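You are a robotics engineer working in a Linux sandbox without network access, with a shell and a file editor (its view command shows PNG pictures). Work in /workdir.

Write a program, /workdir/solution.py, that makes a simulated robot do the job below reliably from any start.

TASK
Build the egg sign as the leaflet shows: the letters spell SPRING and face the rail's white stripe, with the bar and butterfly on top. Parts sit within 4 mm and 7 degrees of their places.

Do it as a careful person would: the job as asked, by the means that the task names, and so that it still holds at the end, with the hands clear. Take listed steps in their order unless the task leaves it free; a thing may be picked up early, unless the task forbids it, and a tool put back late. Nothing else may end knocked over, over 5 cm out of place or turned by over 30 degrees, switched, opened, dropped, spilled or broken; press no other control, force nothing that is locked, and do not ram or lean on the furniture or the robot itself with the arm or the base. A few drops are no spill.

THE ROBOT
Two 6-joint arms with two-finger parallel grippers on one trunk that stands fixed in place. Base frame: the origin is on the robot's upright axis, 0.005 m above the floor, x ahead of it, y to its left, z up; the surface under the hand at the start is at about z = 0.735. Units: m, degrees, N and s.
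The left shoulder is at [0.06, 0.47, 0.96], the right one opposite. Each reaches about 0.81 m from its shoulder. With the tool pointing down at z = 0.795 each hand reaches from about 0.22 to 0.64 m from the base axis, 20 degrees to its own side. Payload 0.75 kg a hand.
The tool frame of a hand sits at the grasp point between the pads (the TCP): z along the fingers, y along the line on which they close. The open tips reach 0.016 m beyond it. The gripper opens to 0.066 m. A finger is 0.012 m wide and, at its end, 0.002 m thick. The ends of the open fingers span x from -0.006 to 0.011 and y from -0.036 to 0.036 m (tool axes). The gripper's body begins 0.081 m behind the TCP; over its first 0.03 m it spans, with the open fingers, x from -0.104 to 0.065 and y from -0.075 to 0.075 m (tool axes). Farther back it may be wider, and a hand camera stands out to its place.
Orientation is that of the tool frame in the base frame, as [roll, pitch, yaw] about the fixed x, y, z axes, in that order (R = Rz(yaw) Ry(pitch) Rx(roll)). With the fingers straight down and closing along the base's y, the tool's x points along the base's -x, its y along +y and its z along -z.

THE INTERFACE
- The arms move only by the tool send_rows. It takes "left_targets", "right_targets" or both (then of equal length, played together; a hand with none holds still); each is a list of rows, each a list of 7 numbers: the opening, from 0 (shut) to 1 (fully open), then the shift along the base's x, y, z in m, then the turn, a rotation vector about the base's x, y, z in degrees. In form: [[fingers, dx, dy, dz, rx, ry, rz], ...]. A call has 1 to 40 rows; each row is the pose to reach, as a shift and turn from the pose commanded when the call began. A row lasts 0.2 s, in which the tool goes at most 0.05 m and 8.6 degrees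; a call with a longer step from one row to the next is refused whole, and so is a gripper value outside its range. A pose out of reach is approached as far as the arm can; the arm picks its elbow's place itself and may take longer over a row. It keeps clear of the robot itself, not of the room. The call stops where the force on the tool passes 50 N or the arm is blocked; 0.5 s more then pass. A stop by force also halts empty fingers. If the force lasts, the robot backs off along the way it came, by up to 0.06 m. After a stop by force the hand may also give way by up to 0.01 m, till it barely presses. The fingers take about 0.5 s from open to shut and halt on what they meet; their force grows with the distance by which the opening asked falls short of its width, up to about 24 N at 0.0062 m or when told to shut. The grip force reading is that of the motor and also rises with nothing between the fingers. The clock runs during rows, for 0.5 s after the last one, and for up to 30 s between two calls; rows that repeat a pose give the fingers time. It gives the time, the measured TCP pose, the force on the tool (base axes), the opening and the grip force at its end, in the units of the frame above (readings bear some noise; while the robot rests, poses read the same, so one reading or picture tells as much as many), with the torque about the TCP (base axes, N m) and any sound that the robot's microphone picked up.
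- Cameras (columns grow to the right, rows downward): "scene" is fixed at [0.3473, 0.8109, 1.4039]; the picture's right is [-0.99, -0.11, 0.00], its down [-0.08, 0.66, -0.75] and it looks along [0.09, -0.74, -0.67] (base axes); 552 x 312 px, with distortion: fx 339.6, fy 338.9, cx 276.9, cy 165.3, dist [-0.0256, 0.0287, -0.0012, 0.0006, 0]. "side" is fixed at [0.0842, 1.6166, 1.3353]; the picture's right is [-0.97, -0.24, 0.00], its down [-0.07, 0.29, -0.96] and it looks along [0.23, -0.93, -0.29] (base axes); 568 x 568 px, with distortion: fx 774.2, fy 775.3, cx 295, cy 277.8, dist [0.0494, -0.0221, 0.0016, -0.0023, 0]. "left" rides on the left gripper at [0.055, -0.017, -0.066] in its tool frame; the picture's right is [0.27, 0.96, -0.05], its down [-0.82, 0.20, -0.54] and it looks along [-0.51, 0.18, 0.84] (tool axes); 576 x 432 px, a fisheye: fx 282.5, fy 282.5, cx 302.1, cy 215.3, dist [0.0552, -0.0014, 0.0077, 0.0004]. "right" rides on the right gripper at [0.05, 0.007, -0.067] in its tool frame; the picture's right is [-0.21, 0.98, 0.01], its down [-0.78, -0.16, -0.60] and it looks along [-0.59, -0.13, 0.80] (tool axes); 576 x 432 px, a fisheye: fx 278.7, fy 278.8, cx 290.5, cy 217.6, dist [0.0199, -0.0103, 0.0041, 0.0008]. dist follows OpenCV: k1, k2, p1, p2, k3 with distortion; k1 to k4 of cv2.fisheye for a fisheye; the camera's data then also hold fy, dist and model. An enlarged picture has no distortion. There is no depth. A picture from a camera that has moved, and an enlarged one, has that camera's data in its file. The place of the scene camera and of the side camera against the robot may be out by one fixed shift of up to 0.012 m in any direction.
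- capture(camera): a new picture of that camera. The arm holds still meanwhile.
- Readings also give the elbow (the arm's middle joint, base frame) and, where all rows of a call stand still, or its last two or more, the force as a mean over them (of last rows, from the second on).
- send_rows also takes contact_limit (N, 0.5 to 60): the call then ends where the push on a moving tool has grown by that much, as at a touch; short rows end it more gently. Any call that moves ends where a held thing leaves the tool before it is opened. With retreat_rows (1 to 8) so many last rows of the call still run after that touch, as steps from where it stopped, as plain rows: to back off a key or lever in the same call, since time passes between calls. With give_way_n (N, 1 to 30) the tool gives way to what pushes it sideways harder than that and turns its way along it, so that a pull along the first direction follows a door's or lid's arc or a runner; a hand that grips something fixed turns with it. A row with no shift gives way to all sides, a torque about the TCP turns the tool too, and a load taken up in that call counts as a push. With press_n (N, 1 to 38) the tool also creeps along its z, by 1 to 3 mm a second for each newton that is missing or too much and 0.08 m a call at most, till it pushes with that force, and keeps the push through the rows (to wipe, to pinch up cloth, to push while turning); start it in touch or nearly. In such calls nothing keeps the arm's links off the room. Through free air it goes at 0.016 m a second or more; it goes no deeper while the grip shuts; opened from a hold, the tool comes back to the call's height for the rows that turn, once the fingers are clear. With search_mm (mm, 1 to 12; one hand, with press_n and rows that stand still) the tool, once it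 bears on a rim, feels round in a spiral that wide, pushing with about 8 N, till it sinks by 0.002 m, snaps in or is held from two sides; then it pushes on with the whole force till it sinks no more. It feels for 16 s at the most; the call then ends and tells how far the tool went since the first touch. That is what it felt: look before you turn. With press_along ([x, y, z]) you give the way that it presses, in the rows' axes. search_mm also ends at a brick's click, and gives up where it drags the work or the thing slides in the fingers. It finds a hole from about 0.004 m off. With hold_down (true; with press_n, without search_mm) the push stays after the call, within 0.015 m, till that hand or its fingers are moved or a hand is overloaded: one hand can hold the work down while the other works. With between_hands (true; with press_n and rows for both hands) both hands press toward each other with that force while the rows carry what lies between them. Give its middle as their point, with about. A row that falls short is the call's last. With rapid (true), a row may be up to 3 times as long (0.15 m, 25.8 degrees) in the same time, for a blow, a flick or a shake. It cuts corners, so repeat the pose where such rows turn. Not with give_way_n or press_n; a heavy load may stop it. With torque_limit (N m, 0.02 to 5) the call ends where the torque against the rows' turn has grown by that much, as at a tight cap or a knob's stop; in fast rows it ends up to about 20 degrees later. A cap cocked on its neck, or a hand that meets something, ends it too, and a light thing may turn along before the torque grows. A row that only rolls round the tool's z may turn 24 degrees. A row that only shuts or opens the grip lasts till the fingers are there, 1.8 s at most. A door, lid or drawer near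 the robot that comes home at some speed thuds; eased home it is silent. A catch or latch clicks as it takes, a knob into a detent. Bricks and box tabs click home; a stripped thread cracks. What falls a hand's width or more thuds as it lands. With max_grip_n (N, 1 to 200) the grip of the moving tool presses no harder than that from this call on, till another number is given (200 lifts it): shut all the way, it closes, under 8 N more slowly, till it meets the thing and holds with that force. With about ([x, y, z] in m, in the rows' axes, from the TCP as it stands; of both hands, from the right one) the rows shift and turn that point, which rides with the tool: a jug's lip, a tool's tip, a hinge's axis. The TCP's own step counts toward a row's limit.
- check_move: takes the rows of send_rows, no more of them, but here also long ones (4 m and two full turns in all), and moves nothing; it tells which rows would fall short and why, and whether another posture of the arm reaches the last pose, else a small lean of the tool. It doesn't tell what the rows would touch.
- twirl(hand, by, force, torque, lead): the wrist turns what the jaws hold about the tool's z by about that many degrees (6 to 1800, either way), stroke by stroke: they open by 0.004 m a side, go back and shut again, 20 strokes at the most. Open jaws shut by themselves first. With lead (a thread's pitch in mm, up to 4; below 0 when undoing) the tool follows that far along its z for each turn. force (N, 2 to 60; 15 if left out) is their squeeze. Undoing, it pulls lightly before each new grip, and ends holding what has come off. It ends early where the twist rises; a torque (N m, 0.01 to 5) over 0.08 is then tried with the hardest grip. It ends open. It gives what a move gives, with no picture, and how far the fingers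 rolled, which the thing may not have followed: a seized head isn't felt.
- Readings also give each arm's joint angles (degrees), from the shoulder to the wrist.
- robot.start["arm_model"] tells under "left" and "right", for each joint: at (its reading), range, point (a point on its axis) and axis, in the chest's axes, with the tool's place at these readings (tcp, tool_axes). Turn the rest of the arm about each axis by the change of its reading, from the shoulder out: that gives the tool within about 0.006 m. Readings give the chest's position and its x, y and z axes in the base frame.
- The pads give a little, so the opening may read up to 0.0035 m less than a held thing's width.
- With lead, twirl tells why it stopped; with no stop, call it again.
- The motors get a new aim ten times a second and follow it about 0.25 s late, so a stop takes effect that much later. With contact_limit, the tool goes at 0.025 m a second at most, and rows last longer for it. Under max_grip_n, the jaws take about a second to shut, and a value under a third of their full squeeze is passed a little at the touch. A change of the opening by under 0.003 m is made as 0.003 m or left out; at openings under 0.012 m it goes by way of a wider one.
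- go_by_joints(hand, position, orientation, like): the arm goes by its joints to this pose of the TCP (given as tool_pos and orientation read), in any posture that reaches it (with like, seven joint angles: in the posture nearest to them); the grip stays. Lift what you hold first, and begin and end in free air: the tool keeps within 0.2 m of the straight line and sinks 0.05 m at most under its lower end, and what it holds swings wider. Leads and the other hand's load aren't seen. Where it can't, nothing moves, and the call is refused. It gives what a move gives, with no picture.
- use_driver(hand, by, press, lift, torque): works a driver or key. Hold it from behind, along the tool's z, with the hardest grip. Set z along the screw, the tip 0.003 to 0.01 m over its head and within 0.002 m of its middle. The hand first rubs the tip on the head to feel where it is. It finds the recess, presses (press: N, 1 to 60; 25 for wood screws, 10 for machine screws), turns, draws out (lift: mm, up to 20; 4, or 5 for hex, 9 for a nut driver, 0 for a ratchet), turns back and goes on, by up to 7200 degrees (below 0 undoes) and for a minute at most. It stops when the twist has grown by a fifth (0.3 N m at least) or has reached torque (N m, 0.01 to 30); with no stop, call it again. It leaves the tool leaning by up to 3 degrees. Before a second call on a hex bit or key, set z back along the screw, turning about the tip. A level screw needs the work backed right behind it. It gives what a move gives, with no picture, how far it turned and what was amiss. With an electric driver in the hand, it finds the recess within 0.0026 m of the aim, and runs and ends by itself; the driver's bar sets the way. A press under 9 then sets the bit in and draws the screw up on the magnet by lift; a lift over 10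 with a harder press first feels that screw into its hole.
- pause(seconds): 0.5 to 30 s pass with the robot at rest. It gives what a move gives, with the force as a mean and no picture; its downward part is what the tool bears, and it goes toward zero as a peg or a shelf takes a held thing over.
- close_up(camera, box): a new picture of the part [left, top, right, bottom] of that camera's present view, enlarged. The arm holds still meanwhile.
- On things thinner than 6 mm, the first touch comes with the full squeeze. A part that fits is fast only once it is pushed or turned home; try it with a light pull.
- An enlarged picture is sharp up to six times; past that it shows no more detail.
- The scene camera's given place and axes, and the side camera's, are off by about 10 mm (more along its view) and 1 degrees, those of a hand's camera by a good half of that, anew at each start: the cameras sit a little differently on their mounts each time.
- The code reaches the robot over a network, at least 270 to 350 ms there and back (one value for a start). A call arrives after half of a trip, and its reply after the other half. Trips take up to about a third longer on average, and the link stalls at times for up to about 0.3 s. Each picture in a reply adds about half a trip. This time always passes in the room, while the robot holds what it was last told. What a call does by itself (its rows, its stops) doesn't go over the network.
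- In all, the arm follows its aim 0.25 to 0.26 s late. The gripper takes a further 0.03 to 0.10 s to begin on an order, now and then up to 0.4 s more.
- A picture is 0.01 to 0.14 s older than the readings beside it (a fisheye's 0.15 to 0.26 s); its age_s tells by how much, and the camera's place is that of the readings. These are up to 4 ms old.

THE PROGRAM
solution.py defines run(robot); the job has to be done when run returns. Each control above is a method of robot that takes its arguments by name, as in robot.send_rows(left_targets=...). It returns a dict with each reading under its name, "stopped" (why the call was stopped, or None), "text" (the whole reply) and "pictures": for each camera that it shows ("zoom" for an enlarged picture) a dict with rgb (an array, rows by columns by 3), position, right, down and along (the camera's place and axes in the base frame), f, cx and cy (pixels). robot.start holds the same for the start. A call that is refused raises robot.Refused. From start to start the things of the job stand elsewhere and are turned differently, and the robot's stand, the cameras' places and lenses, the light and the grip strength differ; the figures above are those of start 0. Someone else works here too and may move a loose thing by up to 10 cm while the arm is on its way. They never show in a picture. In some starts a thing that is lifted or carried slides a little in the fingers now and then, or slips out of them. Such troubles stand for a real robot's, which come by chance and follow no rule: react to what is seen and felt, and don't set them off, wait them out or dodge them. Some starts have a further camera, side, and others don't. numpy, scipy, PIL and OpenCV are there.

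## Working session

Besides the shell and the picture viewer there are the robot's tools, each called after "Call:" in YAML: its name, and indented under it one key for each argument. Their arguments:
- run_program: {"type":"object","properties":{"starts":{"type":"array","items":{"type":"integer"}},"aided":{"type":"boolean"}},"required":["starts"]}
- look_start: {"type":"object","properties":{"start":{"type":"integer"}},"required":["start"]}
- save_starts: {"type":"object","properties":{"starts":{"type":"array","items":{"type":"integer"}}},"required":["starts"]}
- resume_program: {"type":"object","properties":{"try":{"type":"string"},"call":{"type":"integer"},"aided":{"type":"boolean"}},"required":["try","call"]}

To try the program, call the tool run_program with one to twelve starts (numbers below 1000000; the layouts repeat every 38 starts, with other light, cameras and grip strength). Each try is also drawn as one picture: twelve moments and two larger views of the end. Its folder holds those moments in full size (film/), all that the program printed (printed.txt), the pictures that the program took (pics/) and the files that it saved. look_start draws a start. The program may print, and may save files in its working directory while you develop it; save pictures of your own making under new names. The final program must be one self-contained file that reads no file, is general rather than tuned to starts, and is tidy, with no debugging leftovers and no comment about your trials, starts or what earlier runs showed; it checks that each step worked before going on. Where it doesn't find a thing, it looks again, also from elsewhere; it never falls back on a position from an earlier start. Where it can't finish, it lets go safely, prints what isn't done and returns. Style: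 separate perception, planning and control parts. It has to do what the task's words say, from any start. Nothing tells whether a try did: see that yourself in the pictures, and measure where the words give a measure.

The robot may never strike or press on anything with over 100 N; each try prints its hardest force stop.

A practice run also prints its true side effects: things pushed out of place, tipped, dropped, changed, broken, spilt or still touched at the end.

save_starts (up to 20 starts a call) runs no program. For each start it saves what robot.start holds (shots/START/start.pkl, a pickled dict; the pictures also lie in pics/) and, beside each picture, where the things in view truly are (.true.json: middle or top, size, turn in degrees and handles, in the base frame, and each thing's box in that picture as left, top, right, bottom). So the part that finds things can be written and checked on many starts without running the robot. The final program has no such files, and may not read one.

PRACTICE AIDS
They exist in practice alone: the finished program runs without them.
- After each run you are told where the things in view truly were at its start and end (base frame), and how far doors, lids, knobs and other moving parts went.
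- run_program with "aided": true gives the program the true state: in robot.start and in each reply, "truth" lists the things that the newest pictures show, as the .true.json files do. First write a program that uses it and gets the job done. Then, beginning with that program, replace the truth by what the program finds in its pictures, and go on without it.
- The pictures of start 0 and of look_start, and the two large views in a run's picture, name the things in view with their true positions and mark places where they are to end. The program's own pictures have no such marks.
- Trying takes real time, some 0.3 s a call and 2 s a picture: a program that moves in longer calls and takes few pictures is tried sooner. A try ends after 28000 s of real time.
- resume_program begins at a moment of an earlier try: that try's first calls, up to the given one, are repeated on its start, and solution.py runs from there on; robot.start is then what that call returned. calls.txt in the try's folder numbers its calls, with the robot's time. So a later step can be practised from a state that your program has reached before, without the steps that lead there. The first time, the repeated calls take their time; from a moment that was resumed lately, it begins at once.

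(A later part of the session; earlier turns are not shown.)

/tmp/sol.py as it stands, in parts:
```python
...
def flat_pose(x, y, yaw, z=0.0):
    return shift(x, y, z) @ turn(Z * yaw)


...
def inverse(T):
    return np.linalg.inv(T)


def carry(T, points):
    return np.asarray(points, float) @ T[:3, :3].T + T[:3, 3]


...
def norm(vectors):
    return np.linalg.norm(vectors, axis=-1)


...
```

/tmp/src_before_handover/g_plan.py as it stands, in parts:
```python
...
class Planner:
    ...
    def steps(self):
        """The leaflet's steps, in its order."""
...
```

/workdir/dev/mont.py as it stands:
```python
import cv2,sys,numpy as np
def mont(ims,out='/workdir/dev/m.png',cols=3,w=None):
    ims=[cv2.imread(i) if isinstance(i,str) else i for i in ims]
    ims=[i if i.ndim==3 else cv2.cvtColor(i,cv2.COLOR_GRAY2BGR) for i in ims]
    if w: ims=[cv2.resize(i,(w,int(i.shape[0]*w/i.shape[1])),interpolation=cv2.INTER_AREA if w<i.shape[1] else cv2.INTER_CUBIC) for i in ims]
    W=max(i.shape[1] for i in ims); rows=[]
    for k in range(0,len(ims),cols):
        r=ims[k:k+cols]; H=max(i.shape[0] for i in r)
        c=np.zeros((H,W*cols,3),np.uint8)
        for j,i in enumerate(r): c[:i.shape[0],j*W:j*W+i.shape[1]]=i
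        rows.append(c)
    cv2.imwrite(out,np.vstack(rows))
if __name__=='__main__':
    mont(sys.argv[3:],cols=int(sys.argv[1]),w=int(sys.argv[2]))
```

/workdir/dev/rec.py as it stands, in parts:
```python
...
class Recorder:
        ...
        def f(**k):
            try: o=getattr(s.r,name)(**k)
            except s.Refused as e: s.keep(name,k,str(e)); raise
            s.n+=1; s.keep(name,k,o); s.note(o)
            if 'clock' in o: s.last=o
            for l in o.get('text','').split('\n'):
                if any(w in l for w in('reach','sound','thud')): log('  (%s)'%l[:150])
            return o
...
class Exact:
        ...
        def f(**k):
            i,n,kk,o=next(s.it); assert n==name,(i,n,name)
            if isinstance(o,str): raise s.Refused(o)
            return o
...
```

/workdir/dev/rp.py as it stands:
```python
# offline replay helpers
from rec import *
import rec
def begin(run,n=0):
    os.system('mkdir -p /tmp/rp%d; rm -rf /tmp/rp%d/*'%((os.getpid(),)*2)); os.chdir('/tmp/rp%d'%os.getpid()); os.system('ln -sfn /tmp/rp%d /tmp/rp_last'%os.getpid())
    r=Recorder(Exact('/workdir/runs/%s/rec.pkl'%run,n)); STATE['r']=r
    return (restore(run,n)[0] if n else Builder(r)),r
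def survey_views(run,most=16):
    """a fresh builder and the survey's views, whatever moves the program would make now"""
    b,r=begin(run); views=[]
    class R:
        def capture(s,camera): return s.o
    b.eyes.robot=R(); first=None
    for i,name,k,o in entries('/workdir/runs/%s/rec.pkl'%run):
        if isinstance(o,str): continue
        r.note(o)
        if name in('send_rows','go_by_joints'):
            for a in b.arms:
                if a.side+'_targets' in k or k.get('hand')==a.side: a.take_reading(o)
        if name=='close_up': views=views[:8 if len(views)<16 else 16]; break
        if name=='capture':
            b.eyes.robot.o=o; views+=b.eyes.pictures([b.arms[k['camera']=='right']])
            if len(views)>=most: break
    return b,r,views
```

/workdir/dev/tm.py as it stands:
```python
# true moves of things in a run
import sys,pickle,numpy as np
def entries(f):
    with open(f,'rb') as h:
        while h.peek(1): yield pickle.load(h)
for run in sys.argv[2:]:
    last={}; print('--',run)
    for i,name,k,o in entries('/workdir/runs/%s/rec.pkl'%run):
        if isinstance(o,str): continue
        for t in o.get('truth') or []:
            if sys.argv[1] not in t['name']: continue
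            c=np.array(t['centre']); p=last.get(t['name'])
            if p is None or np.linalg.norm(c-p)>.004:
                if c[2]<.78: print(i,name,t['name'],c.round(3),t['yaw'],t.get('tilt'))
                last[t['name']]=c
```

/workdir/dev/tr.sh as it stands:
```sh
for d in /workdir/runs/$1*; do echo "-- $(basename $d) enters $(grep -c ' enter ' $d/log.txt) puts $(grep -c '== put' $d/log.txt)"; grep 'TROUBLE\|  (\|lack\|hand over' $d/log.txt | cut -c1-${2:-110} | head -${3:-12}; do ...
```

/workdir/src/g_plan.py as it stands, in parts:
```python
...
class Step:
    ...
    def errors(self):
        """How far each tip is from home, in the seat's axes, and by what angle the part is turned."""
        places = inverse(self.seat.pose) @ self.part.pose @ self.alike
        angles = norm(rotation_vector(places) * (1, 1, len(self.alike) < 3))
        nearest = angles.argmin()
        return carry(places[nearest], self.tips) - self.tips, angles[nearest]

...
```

Call:
run_program:
  starts: [100,101,102,103,104,107,108,110,111,112,114,115]
  aided: true

```text
start 100: the program ran to its end; ended at 838 s after 503 calls; force stops 0; side effects: none; picture: runs/023_start100/film.png
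truly, at the start (base frame, m): slotted sign rail middle [0.542, 0.033, 0.756], turned 24.0 degrees; top bar middle [0.555, 0.285, 0.766], turned 174.0 degrees; wooden butterfly middle [0.632, 0.221, 0.792], turned 97.0 degrees; beaded spindle middle [0.445, 0.197, 0.817], turned -105.0 degrees; beaded spindle middle [0.534, 0.208, 0.817], turned -107.0 degrees; letter egg middle [0.521, -0.431, 0.788], turned -115.0 degrees; letter egg middle [0.444, -0.314, 0.788], turned -116.0 degrees; letter egg middle [0.413, -0.381, 0.788], turned -115.0 degrees; letter egg middle [0.475, -0.248, 0.788], turned 65.0 degrees; letter egg middle [0.583, -0.298, 0.788], turned 65.0 degrees; letter egg middle [0.552, -0.364, 0.788], turned 65.0 degrees; spray bottle middle [0.572, 0.471, 0.878], turned 46.0 degrees; letter board middle [0.507, -0.343, 0.755], turned -115.0 degrees
truly, at the end (base frame, m): slotted sign rail middle [0.405, -0.043, 0.756], turned 72.0 degrees; top bar middle [0.406, -0.044, 0.863], turned 72.0 degrees; wooden butterfly middle [0.406, -0.044, 0.888], turned 71.0 degrees; beaded spindle middle [0.358, -0.19, 0.812], turned -82.0 degrees; beaded spindle middle [0.453, 0.103, 0.812], turned -175.0 degrees; letter egg middle [0.37, -0.154, 0.789], turned 72.0 degrees; letter egg middle [0.384, -0.109, 0.789], turned 72.0 degrees; letter egg middle [0.399, -0.065, 0.789], turned 72.0 degrees; letter egg middle [0.413, -0.021, 0.789], turned 72.0 degrees; letter egg middle [0.427, 0.023, 0.789], turned 72.0 degrees; letter egg middle [0.441, 0.068, 0.789], turned 72.0 degrees; spray bottle middle [0.572, 0.471, 0.878], turned 46.0 degrees
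True
10 done 0 troubles 888 99

start 101: the program ran to its end; ended at 868 s after 527 calls; force stops 0; side effects: none; picture: runs/023_start101/film.png
truly, at the start (base frame, m): slotted sign rail middle [0.532, 0.021, 0.755], turned 13.0 degrees; top bar middle [0.519, 0.353, 0.757], turned 101.0 degrees; wooden butterfly middle [0.579, 0.349, 0.793], turned 103.0 degrees; beaded spindle middle [0.386, 0.303, 0.82], turned 25.0 degrees; beaded spindle middle [0.477, 0.325, 0.82], turned -172.0 degrees; letter egg middle [0.355, -0.321, 0.789], turned -97.0 degrees; letter egg middle [0.48, -0.329, 0.789], turned -95.0 degrees; letter egg middle [0.485, -0.252, 0.789], turned -94.0 degrees; letter egg middle [0.349, -0.398, 0.789], turned -94.0 degrees; letter egg middle [0.36, -0.244, 0.789], turned -96.0 degrees; letter egg middle [0.475, -0.407, 0.789], turned -92.0 degrees; letter board middle [0.428, -0.326, 0.754], turned -94.0 degrees; spindle board middle [0.489, 0.365, 0.757], turned -77.0 degrees
truly, at the end (base frame, m): slotted sign rail middle [0.382, -0.007, 0.755], turned 57.0 degrees; top bar middle [0.382, -0.008, 0.867], turned 56.0 degrees; wooden butterfly middle [0.382, -0.008, 0.894], turned 57.0 degrees; beaded spindle middle [0.292, -0.144, 0.814], turned 10.0 degrees; beaded spindle middle [0.472, 0.129, 0.814], turned -40.0 degrees; letter egg middle [0.315, -0.11, 0.79], turned 57.0 degrees; letter egg middle [0.342, -0.069, 0.79], turned 57.0 degrees; letter egg middle [0.369, -0.028, 0.79], turned 57.0 degrees; letter egg middle [0.396, 0.013, 0.79], turned 56.0 degrees; letter egg middle [0.423, 0.054, 0.79], turned 56.0 degrees; letter egg middle [0.45, 0.096, 0.79], turned 56.0 degrees; letter board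 middle [0.428, -0.326, 0.754], turned -94.0 degrees
True
10 done 0 troubles 887 92

start 102: the program ran to its end; ended at 879 s after 529 calls; force stops 0; side effects: none; picture: runs/023_start102/film.png
truly, at the start (base frame, m): slotted sign rail middle [0.448, -0.123, 0.755], turned -157.0 degrees; top bar middle [0.488, 0.191, 0.764], turned -180.0 degrees; wooden butterfly middle [0.557, 0.104, 0.789], turned 80.0 degrees; beaded spindle middle [0.379, 0.122, 0.813], turned 2.0 degrees; beaded spindle middle [0.463, 0.114, 0.813], turned 118.0 degrees; letter egg middle [0.331, -0.353, 0.786], turned -119.0 degrees; letter egg middle [0.297, -0.414, 0.786], turned 61.0 degrees; letter egg middle [0.396, -0.469, 0.786], turned 61.0 degrees; letter egg middle [0.463, -0.347, 0.786], turned 61.0 degrees; letter egg middle [0.365, -0.292, 0.786], turned 61.0 degrees; letter egg middle [0.43, -0.408, 0.786], turned -119.0 degrees; spindle board middle [0.485, 0.145, 0.757], turned -96.0 degrees; letter board middle [0.388, -0.385, 0.754], turned -119.0 degrees
truly, at the end (base frame, m): slotted sign rail middle [0.427, -0.051, 0.755], turned 172.0 degrees; top bar middle [0.427, -0.05, 0.857], turned 172.0 degrees; wooden butterfly middle [0.427, -0.051, 0.881], turned 172.0 degrees; beaded spindle middle [0.281, -0.031, 0.809], turned -56.0 degrees; beaded spindle middle [0.573, -0.071, 0.809], turned 65.0 degrees; letter egg middle [0.537, -0.066, 0.786], turned 172.0 degrees; letter egg middle [0.493, -0.059, 0.786], turned 172.0 degrees; letter egg middle [0.449, -0.054, 0.786], turned 172.0 degrees; letter egg middle [0.405, -0.048, 0.786], turned 171.0 degrees; letter egg middle [0.361, -0.041, 0.786], turned 172.0 degrees;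 letter egg middle [0.317, -0.036, 0.786], turned 171.0 degrees; letter board middle [0.388, -0.385, 0.754], turned -119.0 degrees
True
10 done 0 troubles 918 99

start 103: the program ran to its end; ended at 1139 s after 674 calls; force stops 0; side effects: none; picture: runs/023_start103/film.png
truly, at the start (base frame, m): slotted sign rail middle [0.574, 0.075, 0.756], turned -32.0 degrees; top bar middle [0.544, 0.439, 0.765], turned 12.0 degrees; wooden butterfly middle [0.642, 0.369, 0.791], turned 100.0 degrees; beaded spindle middle [0.458, 0.337, 0.816], turned -132.0 degrees; beaded spindle middle [0.545, 0.352, 0.816], turned -159.0 degrees; letter egg middle [0.489, -0.271, 0.788], turned 112.0 degrees; letter egg middle [0.517, -0.338, 0.788], turned 112.0 degrees; letter egg middle [0.571, -0.159, 0.788], turned -68.0 degrees; letter egg middle [0.462, -0.204, 0.788], turned 114.0 degrees; letter egg middle [0.626, -0.294, 0.788], turned 112.0 degrees; letter egg middle [0.599, -0.227, 0.788], turned 112.0 degrees; spindle board middle [0.559, 0.39, 0.758], turned -80.0 degrees; letter board middle [0.553, -0.245, 0.755], turned -68.0 degrees
truly, at the end (base frame, m): slotted sign rail middle [0.423, 0.019, 0.756], turned -80.0 degrees; top bar middle [0.423, 0.019, 0.861], turned 100.0 degrees; wooden butterfly middle [0.423, 0.019, 0.886], turned 101.0 degrees; beaded spindle middle [0.396, 0.17, 0.811], turned -131.0 degrees; beaded spindle middle [0.449, -0.132, 0.811], turned -127.0 degrees; letter egg middle [0.403, 0.133, 0.789], turned -80.0 degrees; letter egg middle [0.411, 0.087, 0.789], turned -80.0 degrees; letter egg middle [0.419, 0.042, 0.789], turned -80.0 degrees; letter egg middle [0.427, -0.004, 0.789], turned -78.0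 degrees; letter egg middle [0.434, -0.05, 0.789], turned -80.0 degrees; letter egg middle [0.443, -0.094, 0.789], turned -80.0 degrees
True
10 done 0 troubles 1118 131

start 104: the program ran to its end; ended at 1071 s after 627 calls; force stops 0; side effects: sg butterfly on the floor; picture: runs/023_start104/film.png
truly, at the start (base frame, m): slotted sign rail middle [0.513, 0.011, 0.757], turned 150.0 degrees; top bar middle [0.482, 0.328, 0.762], turned 15.0 degrees; wooden butterfly middle [0.545, 0.222, 0.795], turned 83.0 degrees; beaded spindle middle [0.346, 0.246, 0.822], turned 9.0 degrees; beaded spindle middle [0.44, 0.235, 0.822], turned -174.0 degrees; letter egg middle [0.307, -0.197, 0.791], turned -89.0 degrees; letter egg middle [0.31, -0.275, 0.791], turned 89.0 degrees; letter egg middle [0.436, -0.269, 0.791], turned -88.0 degrees; letter egg middle [0.433, -0.192, 0.791], turned -88.0 degrees; letter egg middle [0.313, -0.352, 0.791], turned -88.0 degrees; letter egg middle [0.439, -0.347, 0.791], turned 92.0 degrees; letter board middle [0.383, -0.272, 0.757], turned -88.0 degrees; spindle board middle [0.465, 0.269, 0.76], turned -97.0 degrees
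truly, at the end (base frame, m): slotted sign rail middle [0.432, 0.002, 0.757], turned 164.0 degrees; top bar middle [0.432, 0.002, 0.871], turned 164.0 degrees; wooden butterfly middle [-0.49, -0.31, 0.008], turned 136.0 degrees; beaded spindle middle [0.589, -0.043, 0.817], turned 59.0 degrees; beaded spindle middle [0.274, 0.048, 0.817], turned 86.0 degrees; letter egg middle [0.55, -0.033, 0.792], turned 164.0 degrees; letter egg middle [0.503, -0.019, 0.792], turned 164.0 degrees; letter egg middle [0.455, -0.005, 0.792], turned 164.0 degrees; letter egg middle [0.408, 0.009, 0.792], turned 163.0 degrees; letter egg middle [0.361, 0.023, 0.792], turned 163.0 degrees; letter egg middle [0.313, 0.037, 0.792], turned 163.0 degrees; letter board middle [0.383, -0.272, 0.757], turned -88.0 degrees
False
10 done 3 troubles 1116 123

start 107: the program ran to its end; ended at 840 s after 500 calls; force stops 0; side effects: none; picture: runs/023_start107/film.png
truly, at the start (base frame, m): slotted sign rail middle [0.527, 0.082, 0.76], turned -29.0 degrees; top bar middle [0.591, 0.436, 0.77], turned 169.0 degrees; wooden butterfly middle [0.571, 0.349, 0.796], turned -93.0 degrees; beaded spindle middle [0.381, 0.359, 0.822], turned -18.0 degrees; beaded spindle middle [0.471, 0.354, 0.822], turned 108.0 degrees; letter egg middle [0.447, -0.219, 0.793], turned -94.0 degrees; letter egg middle [0.567, -0.228, 0.793], turned -94.0 degrees; letter egg middle [0.572, -0.154, 0.793], turned -94.0 degrees; letter egg middle [0.441, -0.293, 0.793], turned -94.0 degrees; letter egg middle [0.561, -0.302, 0.793], turned -97.0 degrees; letter egg middle [0.452, -0.145, 0.793], turned 86.0 degrees; letter board middle [0.517, -0.225, 0.759], turned -94.0 degrees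; spindle board middle [0.493, 0.388, 0.762], turned -93.0 degrees
truly, at the end (base frame, m): slotted sign rail middle [0.363, 0.081, 0.76], turned -88.0 degrees; top bar middle [0.363, 0.08, 0.868], turned 92.0 degrees; wooden butterfly middle [0.364, 0.08, 0.893], turned -87.0 degrees; beaded spindle middle [0.369, -0.075, 0.817], turned 1.0 degrees; beaded spindle middle [0.357, 0.237, 0.817], turned 112.0 degrees; letter egg middle [0.358, 0.199, 0.794], turned -88.0 degrees; letter egg middle [0.36, 0.152, 0.794], turned -88.0 degrees; letter egg middle [0.362, 0.105, 0.794], turned -88.0 degrees; letter egg middle [0.363, 0.057, 0.794], turned -88.0 degrees; letter egg middle [0.365, 0.011, 0.794], turned -88.0 degrees; letter egg middle [0.367, -0.036, 0.794], turned -88.0 degrees; spindle board middle [0.492, 0.388, 0.762], turned -93.0 degrees
True
10 done 0 troubles 868 97

start 108: the program ran to its end; ended at 899 s after 514 calls; force stops 0; side effects: none; picture: runs/023_start108/film.png
truly, at the start (base frame, m): slotted sign rail middle [0.513, 0.079, 0.762], turned 141.0 degrees; top bar middle [0.577, 0.448, 0.769], turned 138.0 degrees; wooden butterfly middle [0.591, 0.357, 0.798], turned 87.0 degrees; beaded spindle middle [0.402, 0.367, 0.823], turned 29.0 degrees; beaded spindle middle [0.492, 0.362, 0.823], turned -9.0 degrees; letter egg middle [0.418, -0.247, 0.794], turned 70.0 degrees; letter egg middle [0.505, -0.357, 0.794], turned -110.0 degrees; letter egg middle [0.53, -0.288, 0.794], turned 70.0 degrees; letter egg middle [0.393, -0.316, 0.794], turned -110.0 degrees; letter egg middle [0.556, -0.219, 0.794], turned 74.0 degrees; letter egg middle [0.444, -0.178, 0.794], turned 70.0 degrees; spindle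 board middle [0.513, 0.396, 0.764], turned -93.0 degrees; letter board middle [0.484, -0.271, 0.761], turned -110.0 degrees
truly, at the end (base frame, m): slotted sign rail middle [0.453, -0.024, 0.762], turned 179.0 degrees; top bar middle [0.453, -0.024, 0.869], turned 179.0 degrees; wooden butterfly middle [0.453, -0.024, 0.894], turned 179.0 degrees; beaded spindle middle [0.608, -0.026, 0.818], turned 88.0 degrees; beaded spindle middle [0.298, -0.023, 0.818], turned -77.0 degrees; letter egg middle [0.57, -0.026, 0.795], turned 178.0 degrees; letter egg middle [0.522, -0.025, 0.795], turned 178.0 degrees; letter egg middle [0.476, -0.025, 0.795], turned -180.0 degrees; letter egg middle [0.43, -0.024, 0.795], turned 179.0 degrees; letter egg middle [0.383, -0.023, 0.795], turned 179.0 degrees; letter egg middle [0.336, -0.023, 0.795], turned 179.0 degrees
True
10 done 0 troubles 911 94

start 110: the program ran to its end; ended at 951 s after 555 calls; force stops 0; side effects: none; picture: runs/023_start110/film.png
truly, at the start (base frame, m): slotted sign rail middle [0.459, 0.033, 0.76], turned 51.0 degrees; top bar middle [0.47, 0.371, 0.767], turned -173.0 degrees; wooden butterfly middle [0.496, 0.273, 0.796], turned -91.0 degrees; beaded spindle middle [0.31, 0.27, 0.821], turned -98.0 degrees; beaded spindle middle [0.398, 0.272, 0.821], turned 93.0 degrees; letter egg middle [0.508, -0.228, 0.792], turned 86.0 degrees; letter egg middle [0.38, -0.364, 0.792], turned 86.0 degrees; letter egg middle [0.391, -0.219, 0.792], turned 83.0 degrees; letter egg middle [0.503, -0.3, 0.792], turned -94.0 degrees; letter egg middle [0.385, -0.292, 0.792], turned -94.0 degrees; letter egg middle [0.497, -0.373, 0.792], turned 86.0 degrees; letter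 board middle [0.454, -0.297, 0.76], turned -94.0 degrees; spindle board middle [0.417, 0.306, 0.763], turned -89.0 degrees
truly, at the end (base frame, m): slotted sign rail middle [0.306, 0.018, 0.76], turned 90.0 degrees; top bar middle [0.306, 0.018, 0.866], turned -90.0 degrees; wooden butterfly middle [0.306, 0.019, 0.891], turned 90.0 degrees; beaded spindle middle [0.307, -0.135, 0.816], turned -115.0 degrees; beaded spindle middle [0.304, 0.171, 0.816], turned -89.0 degrees; letter egg middle [0.306, -0.097, 0.793], turned 90.0 degrees; letter egg middle [0.306, -0.051, 0.793], turned 90.0 degrees; letter egg middle [0.306, -0.005, 0.793], turned 90.0 degrees; letter egg middle [0.305, 0.042, 0.793], turned 90.0 degrees; letter egg middle [0.305, 0.087, 0.793], turned 90.0 degrees; letter egg middle [0.304, 0.134, 0.793], turned 90.0 degrees; spindle board middle [0.416, 0.306, 0.763], turned -89.0 degrees; letter board middle [0.452, -0.297, 0.76], turned -94.0 degrees
True
10 done 0 troubles 972 125

start 111: the program ran to its end; ended at 874 s after 539 calls; force stops 0; side effects: none; picture: runs/023_start111/film.png
truly, at the start (base frame, m): slotted sign rail middle [0.48, 0.002, 0.744], turned 179.0 degrees; top bar middle [0.389, 0.423, 0.751], turned -153.0 degrees; wooden butterfly middle [0.491, 0.367, 0.779], turned -82.0 degrees; beaded spindle middle [0.314, 0.341, 0.803], turned -156.0 degrees; beaded spindle middle [0.398, 0.353, 0.803], turned 128.0 degrees; letter egg middle [0.338, -0.252, 0.775], turned -111.0 degrees; letter egg middle [0.368, -0.189, 0.775], turned 65.0 degrees; letter egg middle [0.5, -0.174, 0.775], turned 65.0 degrees; letter egg middle [0.47, -0.237, 0.775], turned 65.0 degrees; letter egg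 middle [0.397, -0.126, 0.775], turned 65.0 degrees; letter egg middle [0.441, -0.3, 0.775], turned 65.0 degrees; letter board middle [0.427, -0.217, 0.744], turned -115.0 degrees; spindle board middle [0.412, 0.389, 0.747], turned -82.0 degrees
truly, at the end (base frame, m): slotted sign rail middle [0.436, -0.007, 0.744], turned -178.0 degrees; top bar middle [0.437, -0.008, 0.846], turned 2.0 degrees; wooden butterfly middle [0.437, -0.007, 0.87], turned 2.0 degrees; beaded spindle middle [0.583, -0.003, 0.798], turned -132.0 degrees; beaded spindle middle [0.289, -0.012, 0.798], turned 30.0 degrees; letter egg middle [0.547, -0.004, 0.776], turned -179.0 degrees; letter egg middle [0.502, -0.005, 0.776], turned -179.0 degrees; letter egg middle [0.459, -0.007, 0.776], turned -179.0 degrees; letter egg middle [0.414, -0.008, 0.776], turned -179.0 degrees; letter egg middle [0.37, -0.009, 0.776], turned -179.0 degrees; letter egg middle [0.326, -0.011, 0.776], turned -179.0 degrees; spindle board middle [0.409, 0.387, 0.747], turned -82.0 degrees
True
10 done 0 troubles 926 101

start 112: the program ran to its end; ended at 856 s after 505 calls; force stops 0; side effects: none; picture: runs/023_start112/film.png
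truly, at the start (base frame, m): slotted sign rail middle [0.448, 0.138, 0.753], turned -179.0 degrees; top bar middle [0.411, 0.408, 0.751], turned -174.0 degrees; wooden butterfly middle [0.509, 0.304, 0.787], turned -76.0 degrees; beaded spindle middle [0.336, 0.268, 0.81], turned -163.0 degrees; beaded spindle middle [0.418, 0.285, 0.81], turned 101.0 degrees; letter egg middle [0.379, -0.257, 0.783], turned 79.0 degrees; letter egg middle [0.393, -0.189, 0.783], turned -101.0 degrees; letter egg middle [0.406, -0.121, 0.783], turned 79.0 degrees; letter egg middle [0.489, -0.279, 0.783], turned 79.0 degrees; letter egg middle [0.503, -0.211, 0.783], turned -101.0 degrees; letter egg middle [0.516, -0.143, 0.783], turned 79.0 degrees; spindle board middle [0.43, 0.32, 0.755], turned -78.0 degrees; letter board middle [0.457, -0.202, 0.752], turned -101.0 degrees
truly, at the end (base frame, m): slotted sign rail middle [0.433, -0.001, 0.753], turned 171.0 degrees; top bar middle [0.434, -0.001, 0.853], turned 171.0 degrees; wooden butterfly middle [0.434, 0.0, 0.877], turned -9.0 degrees; beaded spindle middle [0.577, -0.023, 0.806], turned -119.0 degrees; beaded spindle middle [0.289, 0.022, 0.806], turned -10.0 degrees; letter egg middle [0.541, -0.018, 0.784], turned 171.0 degrees; letter egg middle [0.498, -0.011, 0.784], turned 170.0 degrees; letter egg middle [0.454, -0.004, 0.784], turned 171.0 degrees; letter egg middle [0.411, 0.002, 0.784], turned 171.0 degrees; letter egg middle [0.368, 0.009, 0.784], turned 171.0 degrees; letter egg middle [0.325, 0.016, 0.784], turned 171.0 degrees; spindle board middle [0.429, 0.32, 0.755], turned -78.0 degrees
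True
10 done 0 troubles 889 90

start 114: the program ran to its end; ended at 875 s after 520 calls; force stops 0; side effects: none; picture: runs/023_start114/film.png
truly, at the start (base frame, m): slotted sign rail middle [0.473, 0.08, 0.749], turned -149.0 degrees; top bar middle [0.44, 0.433, 0.759], turned 170.0 degrees; wooden butterfly middle [0.534, 0.336, 0.788], turned -99.0 degrees; beaded spindle middle [0.334, 0.367, 0.815], turned -84.0 degrees; beaded spindle middle [0.429, 0.352, 0.815], turned 118.0 degrees; letter egg middle [0.447, -0.198, 0.783], turned -91.0 degrees; letter egg middle [0.319, -0.195, 0.783], turned -96.0 degrees; letter egg middle [0.316, -0.352, 0.783], turned -91.0 degrees; letter egg middle [0.445, -0.277, 0.783], turned -91.0 degrees; letter egg middle [0.317, -0.274, 0.783], turned 89.0 degrees; letter egg middle [0.443, -0.356, 0.783], turned 89.0 degrees; spindle board middle [0.456, 0.386, 0.751], turned -99.0 degrees; letter board middle [0.392, -0.276, 0.748], turned -91.0 degrees
truly, at the end (base frame, m): slotted sign rail middle [0.417, 0.023, 0.749], turned -131.0 degrees; top bar middle [0.417, 0.024, 0.864], turned 49.0 degrees; wooden butterfly middle [0.417, 0.024, 0.891], turned -131.0 degrees; beaded spindle middle [0.525, 0.149, 0.809], turned -101.0 degrees; beaded spindle middle [0.308, -0.102, 0.809], turned 134.0 degrees; letter egg middle [0.499, 0.118, 0.785], turned -132.0 degrees; letter egg middle [0.466, 0.08, 0.785], turned -132.0 degrees; letter egg middle [0.433, 0.043, 0.785], turned -131.0 degrees; letter egg middle [0.401, 0.005, 0.785], turned -130.0 degrees; letter egg middle [0.368, -0.033, 0.785], turned -132.0 degrees; letter egg middle [0.335, -0.071, 0.785], turned -129.0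 degrees; spindle board middle [0.456, 0.386, 0.751], turned -99.0 degrees; letter board middle [0.393, -0.275, 0.748], turned -91.0 degrees
True
10 done 0 troubles 909 108

start 115: the program ran to its end; ended at 840 s after 486 calls; force stops 0; side effects: none; picture: runs/023_start115/film.png
truly, at the start (base frame, m): slotted sign rail middle [0.486, -0.044, 0.753], turned 152.0 degrees; top bar middle [0.452, 0.276, 0.763], turned -6.0 degrees; wooden butterfly middle [0.526, 0.192, 0.79], turned 84.0 degrees; beaded spindle middle [0.331, 0.213, 0.817], turned -117.0 degrees; beaded spindle middle [0.423, 0.203, 0.817], turned -132.0 degrees; letter egg middle [0.356, -0.258, 0.786], turned -88.0 degrees; letter egg middle [0.359, -0.334, 0.786], turned -88.0 degrees; letter egg middle [0.362, -0.41, 0.786], turned -88.0 degrees; letter egg middle [0.48, -0.253, 0.786], turned -88.0 degrees; letter egg middle [0.485, -0.406, 0.786], turned -88.0 degrees; letter egg middle [0.483, -0.329, 0.786], turned -88.0 degrees; spindle board middle [0.447, 0.237, 0.755], turned -96.0 degrees; letter board middle [0.431, -0.331, 0.752], turned -88.0 degrees
truly, at the end (base frame, m): slotted sign rail middle [0.485, -0.045, 0.753], turned 153.0 degrees; top bar middle [0.486, -0.046, 0.864], turned -27.0 degrees; wooden butterfly middle [0.486, -0.045, 0.89], turned 152.0 degrees; beaded spindle middle [0.628, -0.119, 0.811], turned -179.0 degrees; beaded spindle middle [0.342, 0.029, 0.811], turned 145.0 degrees; letter egg middle [0.592, -0.101, 0.787], turned 153.0 degrees; letter egg middle [0.55, -0.079, 0.787], turned 153.0 degrees; letter egg middle [0.507, -0.056, 0.787], turned 153.0 degrees; letter egg middle [0.464, -0.034, 0.787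], turned 153.0 degrees; letter egg middle [0.421, -0.012, 0.787], turned 153.0 degrees; letter egg middle [0.378, 0.01, 0.787], turned 152.0 degrees; letter board middle [0.431, -0.331, 0.752], turned -88.0 degrees
True
10 done 0 troubles 867 94
```

```bash
cd /workdir; sh dev/tr.sh 023 100 6; sed -n '/take butterfly/,$p' runs/023_start104/log.txt | cut -c1-140 | head -50
```

```text
-- 023_start100 enters 10 puts 10
#53   (true: slotted sign rail moved [-135.  -77.    0.])
-- 023_start101 enters 11 puts 10
#52   (true: slotted sign rail moved [-148.  -26.    0.])
-- 023_start102 enters 13 puts 10
#56   (true: slotted sign rail moved [-21.  75.   0.])
-- 023_start103 enters 17 puts 13
#51   (true: slotted sign rail moved [-150.  -54.    0.])
-- 023_start104 enters 14 puts 11
#54   (true: slotted sign rail moved [-69. -28.   0.])
#244   (true: slotted sign rail moved [-7. 27.  0.])
#556 == hand over bar cost=5.706
#557 lack lack=5.349
#575   (heard: thud, thud, thud, thud)
#616 TROUBLE lost sight of the bar
-- 023_start107 enters 10 puts 10
#52   (true: slotted sign rail moved [-156.   -1.    0.])
-- 023_start108 enters 11 puts 10
#51   (true: slotted sign rail moved [-58. -98.   0.])
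-- 023_start110 enters 14 puts 10
#63   (true: slotted sign rail moved [-154.  -14.    0.])
-- 023_start111 enters 15 puts 10
#51   (true: slotted sign rail moved [-44.  -8.   0.])
-- 023_start112 enters 10 puts 10
#54   (true: slotted sign rail moved [ -16. -136.    0.])
-- 023_start114 enters 11 puts 10
#57   (true: slotted sign rail moved [-57. -55.   0.])
-- 023_start115 enters 10 puts 10
#492 == take butterfly side=left cost=0.04938 grasp=2
#495 scores rai=93/118 let=100/5 spi=99/103 but=99/68
#498 scores rai=94/126 spi=96/348 but=96/293
#502 grip 0.1,-0.2,-0.6/-0.0,-0.1,0.0 op24.0 F1,-0,2
#503 shut op8.0 F-1,2,3 width=0.008426
#505 lifted op8.0 F1,0,-2
#505 == put butterfly cost=0 home=True
#511 scores rai=94/556 let=100/48 spi=88/96 but=82/258 bar=96/189
#511   tips at=[[-9.7, -1.5, 55.5]] angle=1.073
#516 scores rai=97/400 let=100/33 spi=79/99 but=82/385 bar=95/143
#516   tips at=[[-2.3, 1.4, 12.4]] angle=0.7247
#518 enter -4.4,1.7,0.2/0.6,1.0,0.0 op8.0 F1,-3,8
#524 scores rai=96/374 let=100/33 spi=82/102 but=82/374 bar=87/140
#524   tips at=[[-0.0, -1.7, 15.7]] angle=0.3033
#526 enter -1.0,-0.3,3.9/0.1,0.3,-0.3 op8.0 F0,-1,1
#530 scores rai=94/343 let=100/33 spi=80/95 but=87/378 bar=81/114
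#530   tips at=[[0.9, 0.1, 6.1]] angle=0.4576
#531 home -0.4,0.0,0.2/0.3,0.2,-0.2 op8.0 F-0,-1,2
#535 scores rai=98/327 let=100/34 spi=73/91 but=87/395 bar=96/105
#535   tips at=[[0.6, 0.2, 0.0]] angle=0.4835
#543 scores rai=93/1045 let=100/33 spi=76/94 but=91/484 bar=90/690
#543   tips at=[[0.1, -0.6, 0.1]] angle=0.7419
#543 DONE rai -8,2,0/1 | but -8,1,1/1 958s
#543 == take bar side=left cost=0.111 grasp=1
#546 scores rai=91/187 let=100/37 spi=98/39 bar=88/128
#549 scores rai=82/457 let=100/33 spi=95/36 bar=80/392
#553 grip -0.4,-0.0,-1.1/0.3,0.1,-0.1 op41.5 F0,-2,0
#554 shut op24.7 F-2,1,4 width=0.02528
#556 lifted op24.7 F3,-5,-1
#556 == hand over bar cost=5.706
#557 lack lack=5.349
#562 scores rai=86/49 spi=95/33 bar=80/106
#565 scores rai=92/46 spi=92/79 bar=74/276
#568 grip -0.5,0.7,0.5/-0.2,-0.3,0.3 op37.0 F-4,-4,-2
#569 shut op14.2 F-3,-5,-0 width=0.01475
#573 == put bar cost=0 home=True
#575   (heard: thud, thud, thud, thud)
#582 scores rai=94/737 let=76/24 spi=66/24 bar=72/634
#582   tips at=[[-11.6, 33.1, 32.5], [-12.1, 15.2, 31.5]] angle=3.121
#588 scores rai=94/635 let=100/15 spi=78/23 bar=73/683
#588   tips at=[[0.6, 1.0, 22.3], [0.6, 0.8, 22.6]] angle=0.3744
#589 enter 0.5,0.4,7.2/0.2,-0.1,-0.1 op14.2 F-3,-3,2
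#594 scores rai=92/592 let=100/21 spi=66/23 bar=73/690
#594   tips at=[[0.2, 0.3, 13.6], [0.2, 0.5, 13.9]] angle=0.204
#595 home -0.7,-0.4,-1.0/-0.5,0.1,-0.1 op14.2 F-4,-3,4
#600 scores rai=90/572 let=100/20 spi=70/24 bar=73/647
#600   tips at=[[-0.2, -0.2, 1.0], [-0.2, 0.3, 1.2]] angle=0.6281
#609 scores rai=80/1352 let=100/27 spi=70/7 bar=60/603
#609 chose body=bar share=0.73 found=False
#609   tips at=[[0.0, -0.2, 0.9], [0.0, 0.6, 0.9]] angle=0.4857
```

```bash
cd /workdir && cat > dev/fin.py <<'E'
# final errors of each part: true (from the last truth) and estimated (last checkpoint)
from rp import *
def true_errors(T):
    r=T['slotted sign rail'][0]; s=max(r['size'])/.34; R=flat_pose(*r['centre'][:2],r['yaw']*DEG,r['foot_top_z'][0]); out=[]
    loc=lambda t:carry(inverse(R),t['centre'])/MM
    eggs=sorted(T['letter egg'],key=lambda t:loc(t)[0])
    return ' '.join('%.0f'%((t['yaw']-r['yaw']+180)%360-180) for t in eggs)+' bar tilt %s'%T['top bar'][0]['tilt']
for run in sorted(os.path.basename(d) for d in glob.glob('/workdir/runs/%s*'%sys.argv[1])):
    cks=sorted(int(f[:-4]) for f in os.listdir('/workdir/runs/%s/ck'%run)); n=543 if run=='023_start104' else cks[-1]
    b,r=begin(run,n)
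    print(run[9:],' '.join('%.1f/%.0f'%(norm(s.errors()[0]).max()/MM,s.errors()[1]/DEG) for s in b.steps),(b.steps[8].errors()[0]/MM).round(1).tolist())
E
python dev/fin.py 023
```

```text
100 0.7/0 0.7/0 0.7/0 0.8/0 1.0/0 0.8/0 0.7/0 0.8/0 1.3/1 0.2/1 [[-0.2, 0.7, 0.5], [-0.2, -1.2, 0.6]]
101 0.8/1 0.9/1 1.0/1 1.0/0 1.0/0 0.9/0 0.5/0 1.0/0 1.1/1 0.5/1 [[-0.7, 0.8, 0.2], [-0.7, -0.6, 0.7]]
102 0.9/1 0.8/2 0.9/0 0.8/1 0.7/0 0.9/1 0.7/0 0.7/0 1.2/0 0.2/0 [[-0.8, -0.4, 0.5], [-0.8, -0.4, 0.8]]
103 0.6/1 0.7/0 0.6/0 0.7/3 1.0/1 0.7/1 0.6/0 0.8/0 1.7/1 0.5/1 [[-0.6, 1.5, 0.4], [-0.6, 0.2, 0.6]]
104 0.9/0 1.0/0 1.0/0 1.0/0 1.0/1 1.1/0 0.9/0 0.9/0 3.1/1 0.7/1 [[-0.8, 0.4, 1.0], [-0.8, -3.0, 0.2]]
107 0.8/0 0.7/1 0.7/0 0.7/1 0.5/0 0.7/0 0.7/0 0.8/0 1.2/1 0.2/1 [[0.6, 0.7, 0.7], [0.6, 0.6, 0.7]]
108 1.0/1 0.9/0 0.8/1 0.9/1 0.7/0 0.9/1 1.2/0 0.8/0 1.2/1 0.2/1 [[-0.3, -0.3, 1.0], [-0.3, -0.5, 1.1]]
110 0.8/0 0.7/0 1.0/1 0.9/0 0.9/0 1.0/0 0.8/0 0.9/0 1.7/1 0.4/1 [[0.6, 0.4, 1.4], [0.6, -1.3, 0.9]]
111 1.1/0 1.1/0 1.1/0 1.0/0 0.9/0 0.8/1 1.0/0 0.6/0 1.5/1 0.2/1 [[-0.6, 0.4, 1.3], [-0.6, 0.2, 1.0]]
112 0.9/0 1.1/1 1.0/0 1.0/0 1.0/0 0.9/1 0.8/0 0.8/0 1.3/1 0.3/0 [[-1.1, -0.2, 0.5], [-1.1, -0.3, 0.7]]
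114 0.9/0 0.9/1 1.0/0 1.0/1 1.1/2 0.8/1 0.6/0 1.1/0 1.4/1 0.6/1 [[-0.6, -0.7, 0.5], [-0.6, -0.0, 1.2]]
115 0.7/0 1.0/1 1.0/0 1.0/0 1.0/0 1.0/1 0.8/0 1.1/0 1.2/1 0.2/1 [[-0.2, -0.5, 0.9], [-0.2, -0.2, 1.1]]
```

```bash
cd /workdir && for d in runs/023*; do echo "$(basename $d): $(awk -F'[# ]' '$2>45' $d/log.txt | grep 'chose' | sed 's/chose body=//; s/ share=/ /; s/ found=True//; s/ found=False/ NO/' | tr '\n' ';' | cut -c1-260)"; done; python dev/tm.py bar $(ls runs | grep 023) | grep -v '^0 start' | tr '\n' ' ' | cut -c1-900
```

```text
023_start100: #407 bar 0.9818;#407 bar 0.9818;#407 bar 0.9818;
023_start101: #431 bar 0.992;#431 bar 0.992;#431 bar 0.992;
023_start102: #433 bar 0.9649;#433 bar 0.9687;#433 bar 0.9758;
023_start103: #570 bar 0.9501;#570 bar 0.9547;#570 bar 0.9554;
023_start104: #353 rail 0.73 NO;#445 bar 0.9309;#445 bar 0.93;#445 bar 0.9279;#609 bar 0.73 NO;#616 bar 0.73 NO;#621 bar 0.73 NO;#626 bar 0.73 NO;
023_start107: #404 bar 0.9947;#404 bar 0.9949;#404 bar 0.9949;
023_start108: #417 bar 0.9483;#417 bar 0.9491;#417 bar 0.9482;
023_start110: #49 letter board 0.9809;#49 spindle board 0.9533;#49 bar 0.9081;#52 egg S 0.7638 NO;#225 egg I 0.9634;#421 rail 0.73 NO;#426 rail 0.73 NO;#432 rail 0.7551 NO;#437 rail 0.7687 NO;#455 bar 0.9769;#455 bar 0.9744;#455 bar 0.9729;#529 butterfly 0.7678 NO;#540 bar 
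023_start111: #435 bar 0.9337;#435 bar 0.9588;#435 bar 0.9639;
023_start112: #408 bar 0.9939;#408 bar 0.9967;#408 bar 0.9971;
023_start114: #415 bar 0.9771;#415 bar 0.9755;#415 bar 0.9835;
023_start115: #390 bar 0.9357;#390 bar 0.9376;#390 bar 0.9354;
-- 023_start100 -- 023_start101 -- 023_start102 -- 023_start103 -- 023_start104 -- 023_start107 -- 023_start108 -- 023_start110 -- 023_start111 446 send_rows top bar [0.386 0.422 0.774] -152.0 3 -- 023_start112 419 send_rows top bar [0.41  0.408 0.775] -174.0 8 -- 023_start114 -- 023_start115 
```

```bash
cd /workdir && grep -h '#421 sc\|#426 sc\|#52 sc\|#529 sc\|#540 sc' runs/023_start110/log.txt; grep '#353 sc' runs/023_start104/log.txt; python dev/mont.py 4 470 runs/023_start110/ov/{052,424,426,527,529}.jpg runs/023_start104/ov/{351,353}.jpg runs/023_start100/ov/500.jpg
```

```text
#52 scores let=92/538 egg=71/76
#421 scores rai=67/346 spi=96/407 bar=81/66
#426 scores rai=68/361 spi=88/473 bar=87/68
#529 scores rai=87/527 let=100/27 spi=100/37 but=72/550 bar=81/187
#540 scores rai=81/479 let=100/27 spi=100/33 but=73/523 bar=55/155
#353 scores rai=63/132 let=58/10 spi=97/386
```

View /workdir/dev/m.png

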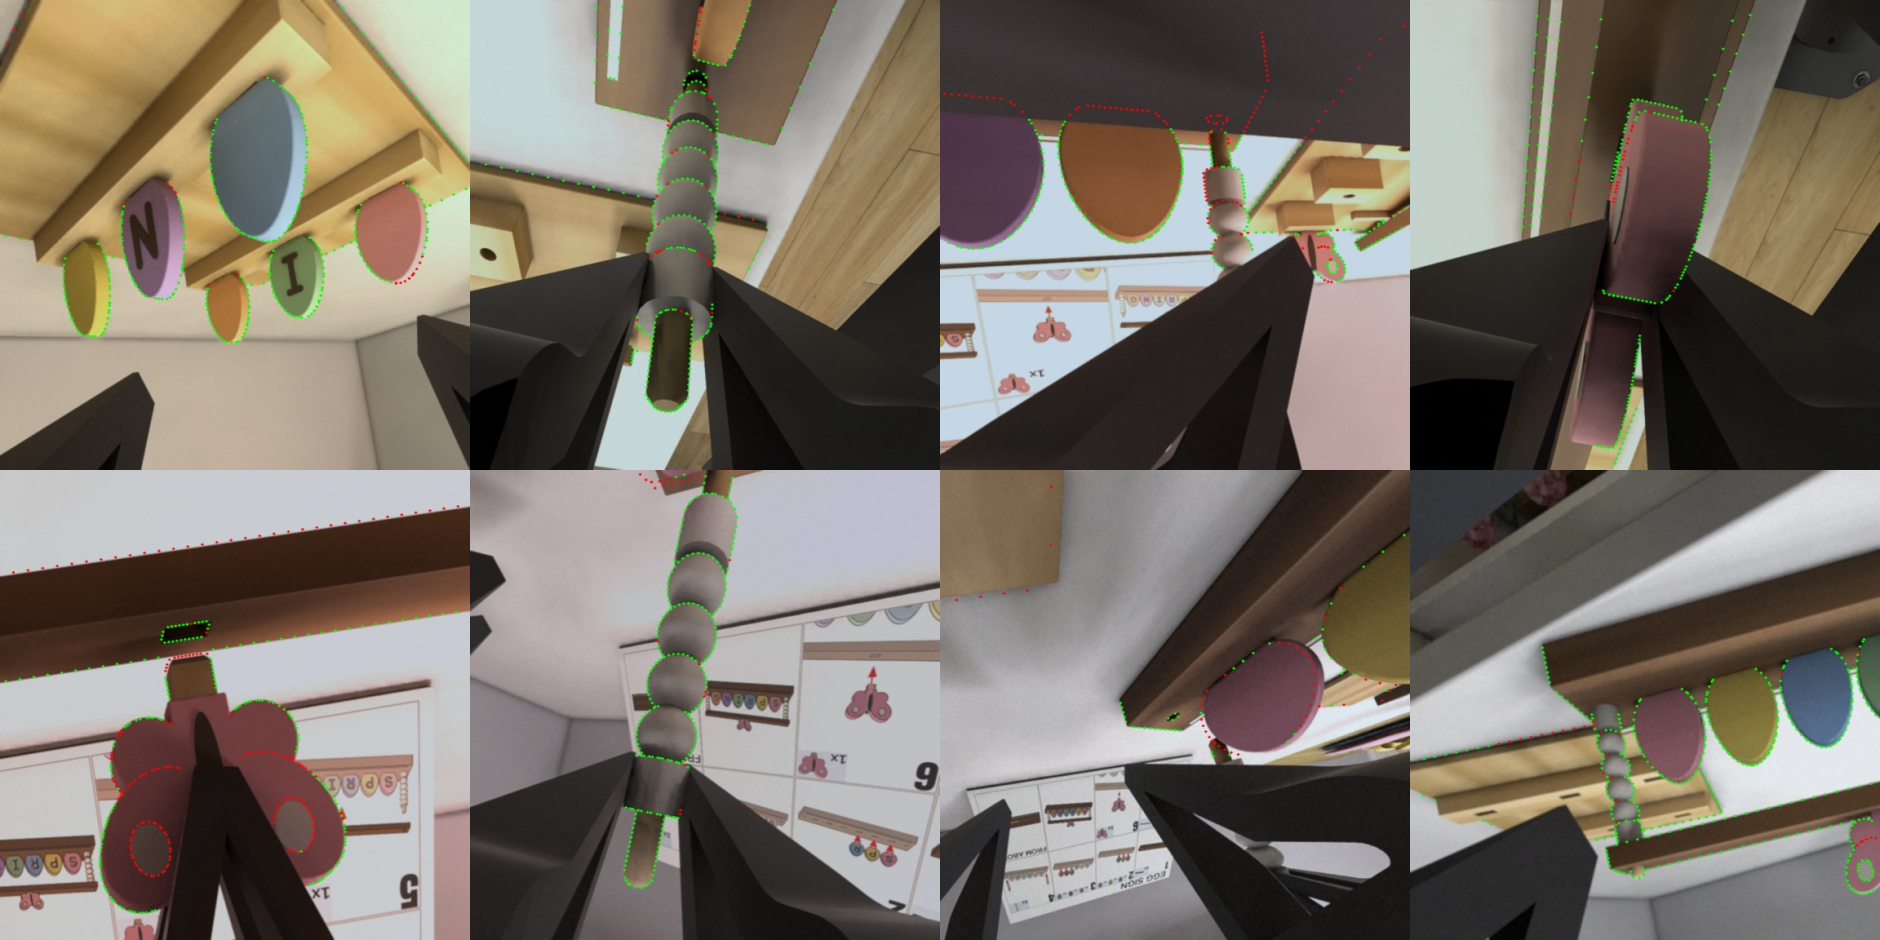

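```bash
cd /workdir && for d in runs/023*; do echo "$(basename $d | cut -c10-): $(grep DONE $d/log.txt | awk '{print $4}' | tr '\n' ' ')"; done; grep calibrate runs/023_start104/log.txt; sed -n '/#340 /,/#375 /p' runs/023_start104/log.txt | cut -c1-100
```

```text
100: 2,8,1/0 3,5,-0/1 2,5,-0/0 2,5,-0/0 2,4,0/0 2,5,0/0 1,4,0/1 2,4,0/1 2,4,0/1 2,4,1/1 2,4,1/1 
101: 4,-5,2/-1 4,-5,-0/-1 5,-5,-1/-1 4,-5,-1/-1 6,-5,-2/-1 5,-5,-2/-1 5,-5,-2/-1 6,-5,-1/-1 5,-4,-1/-1 7,-5,-1/-1 7,-5,-1/-1 
102: -3,-0,0/-1 -1,-0,0/-0 -1,-0,0/-1 -1,-0,0/-0 -1,1,0/0 -1,1,0/0 -2,1,0/-0 -2,1,-0/-0 -2,0,-0/-0 -2,0,-1/-0 -2,0,-1/-0 
103: -1,7,-2/0 -1,4,-1/0 -2,4,-1/1 -1,4,-3/0 -2,5,-3/1 -0,5,-3/1 0,4,-4/0 -2,2,-4/0 -2,4,-4/1 -2,3,-4/1 -2,4,-4/1 
104: -7,4,-0/1 -5,2,0/0 -6,1,0/0 -6,2,1/0 -5,2,1/0 -5,1,1/0 -6,2,1/0 -7,1,1/1 -7,0,1/0 -7,2,1/1 -8,2,0/1 -7,3,0/1 
107: -1,2,-4/0 -4,2,-1/0 -3,2,-1/-0 -4,2,-1/-0 -2,2,-1/0 -3,2,-1/0 -4,1,-1/0 -2,2,-1/1 -3,3,-1/0 -4,3,-0/0 -4,2,-0/0 
108: -2,-4,-0/-0 -1,-3,-1/-0 -1,-3,-1/-0 -2,-3,-1/-0 -2,-3,-1/-0 -0,-2,-1/-0 -1,-2,-1/-0 -2,-1,-1/-0 -1,-3,-1/-0 -1,-3,-1/-0 -1,-2,-1/-0 
110: 0,-1,-0/-0 1,-1,-0/-0 1,-1,1/-0 1,-1,0/-0 1,-1,0/-0 0,-1,0/-1 0,-1,0/-1 1,-0,0/-1 0,-1,-0/0 -1,-1,0/0 -1,-1,0/0 
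111: -5,-2,4/-0 -3,-1,3/-1 -3,-2,3/-1 -3,-1,3/-1 -3,-2,3/-1 -4,-2,3/-1 -3,-0,3/-1 -4,-1,3/-1 -4,-5,3/-1 -4,-5,3/-1 -4,-5,3/-1 
112: -2,-5,-1/-0 -4,-5,-1/-0 -4,-5,-1/-0 -4,-5,-1/-1 -4,-5,-0/-0 -4,-5,-0/-0 -4,-5,-0/-0 -5,-3,-0/-0 -5,-5,-0/-0 -4,-5,0/-0 -5,-5,0/-0 
114: -2,4,-3/0 -3,1,-1/1 -2,-0,-1/0 -2,-0,-1/0 -3,-0,-1/1 -4,0,-2/0 -5,1,-2/0 -5,3,-2/0 -4,4,-2/0 -5,4,-3/0 -4,4,-3/0 
115: -2,1,-1/0 -2,1,-2/1 -2,-1,-1/0 -3,-2,-1/0 -3,-2,-1/0 -2,-2,-1/1 -2,-1,-1/-0 -4,-0,-1/-0 -3,-0,-1/-0 -3,-0,-2/-0 -3,-0,-2/-0 
#8 calibrate good=1 errors=[ 0.1  0.2  0.2 -2.7  3.1 -2.7]
#10 calibrate good=2 errors=[ 0.1  0.2  0.2 -2.8  3.1 -2.9]
#12 calibrate good=3 errors=[ 0.1  0.2  0.1 -3.3  3.1 -3.6]
#24 calibrate good=1 errors=[ 0.3 -0.1  0.2 -1.   1.  -1.7]
#26 calibrate good=2 errors=[ 0.3  0.   0.2 -1.1  0.4 -2.1]
#28 calibrate good=3 errors=[ 0.5  0.   0.1 -1.2  0.6 -1.8]
#340 scores rai=93/349 let=100/21 spi=97/341
#343 grip -0.5,0.0,0.2/-0.1,-0.1,-0.3 op33.0 F0,-0,2
#344 shut op15.5 F-0,0,2 width=0.01685
#346 lifted op15.5 F1,-0,-2
#346 == put spindle 1 cost=0 home=True
#353 scores rai=63/132 let=58/10 spi=97/386
#353 chose body=rail share=0.73 found=False
#353   tips at=[[16.0, -10.3, 56.2]] angle=2.091
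#358 scores rai=83/154 let=17/16 spi=96/425
#358   tips at=[[1.4, 3.1, 22.5]] angle=0.5848
#361 enter -1.5,2.4,1.8/0.9,0.3,-0.0 op15.5 F1,0,2
#367 scores rai=85/153 let=37/12 spi=98/423
#367   tips at=[[0.3, 1.9, 27.9]] angle=0.5665
#369 enter -1.6,1.8,1.8/0.4,0.5,-0.1 op15.5 F-0,-0,3
#375 scores rai=94/148 let=29/12 spi=94/424
```

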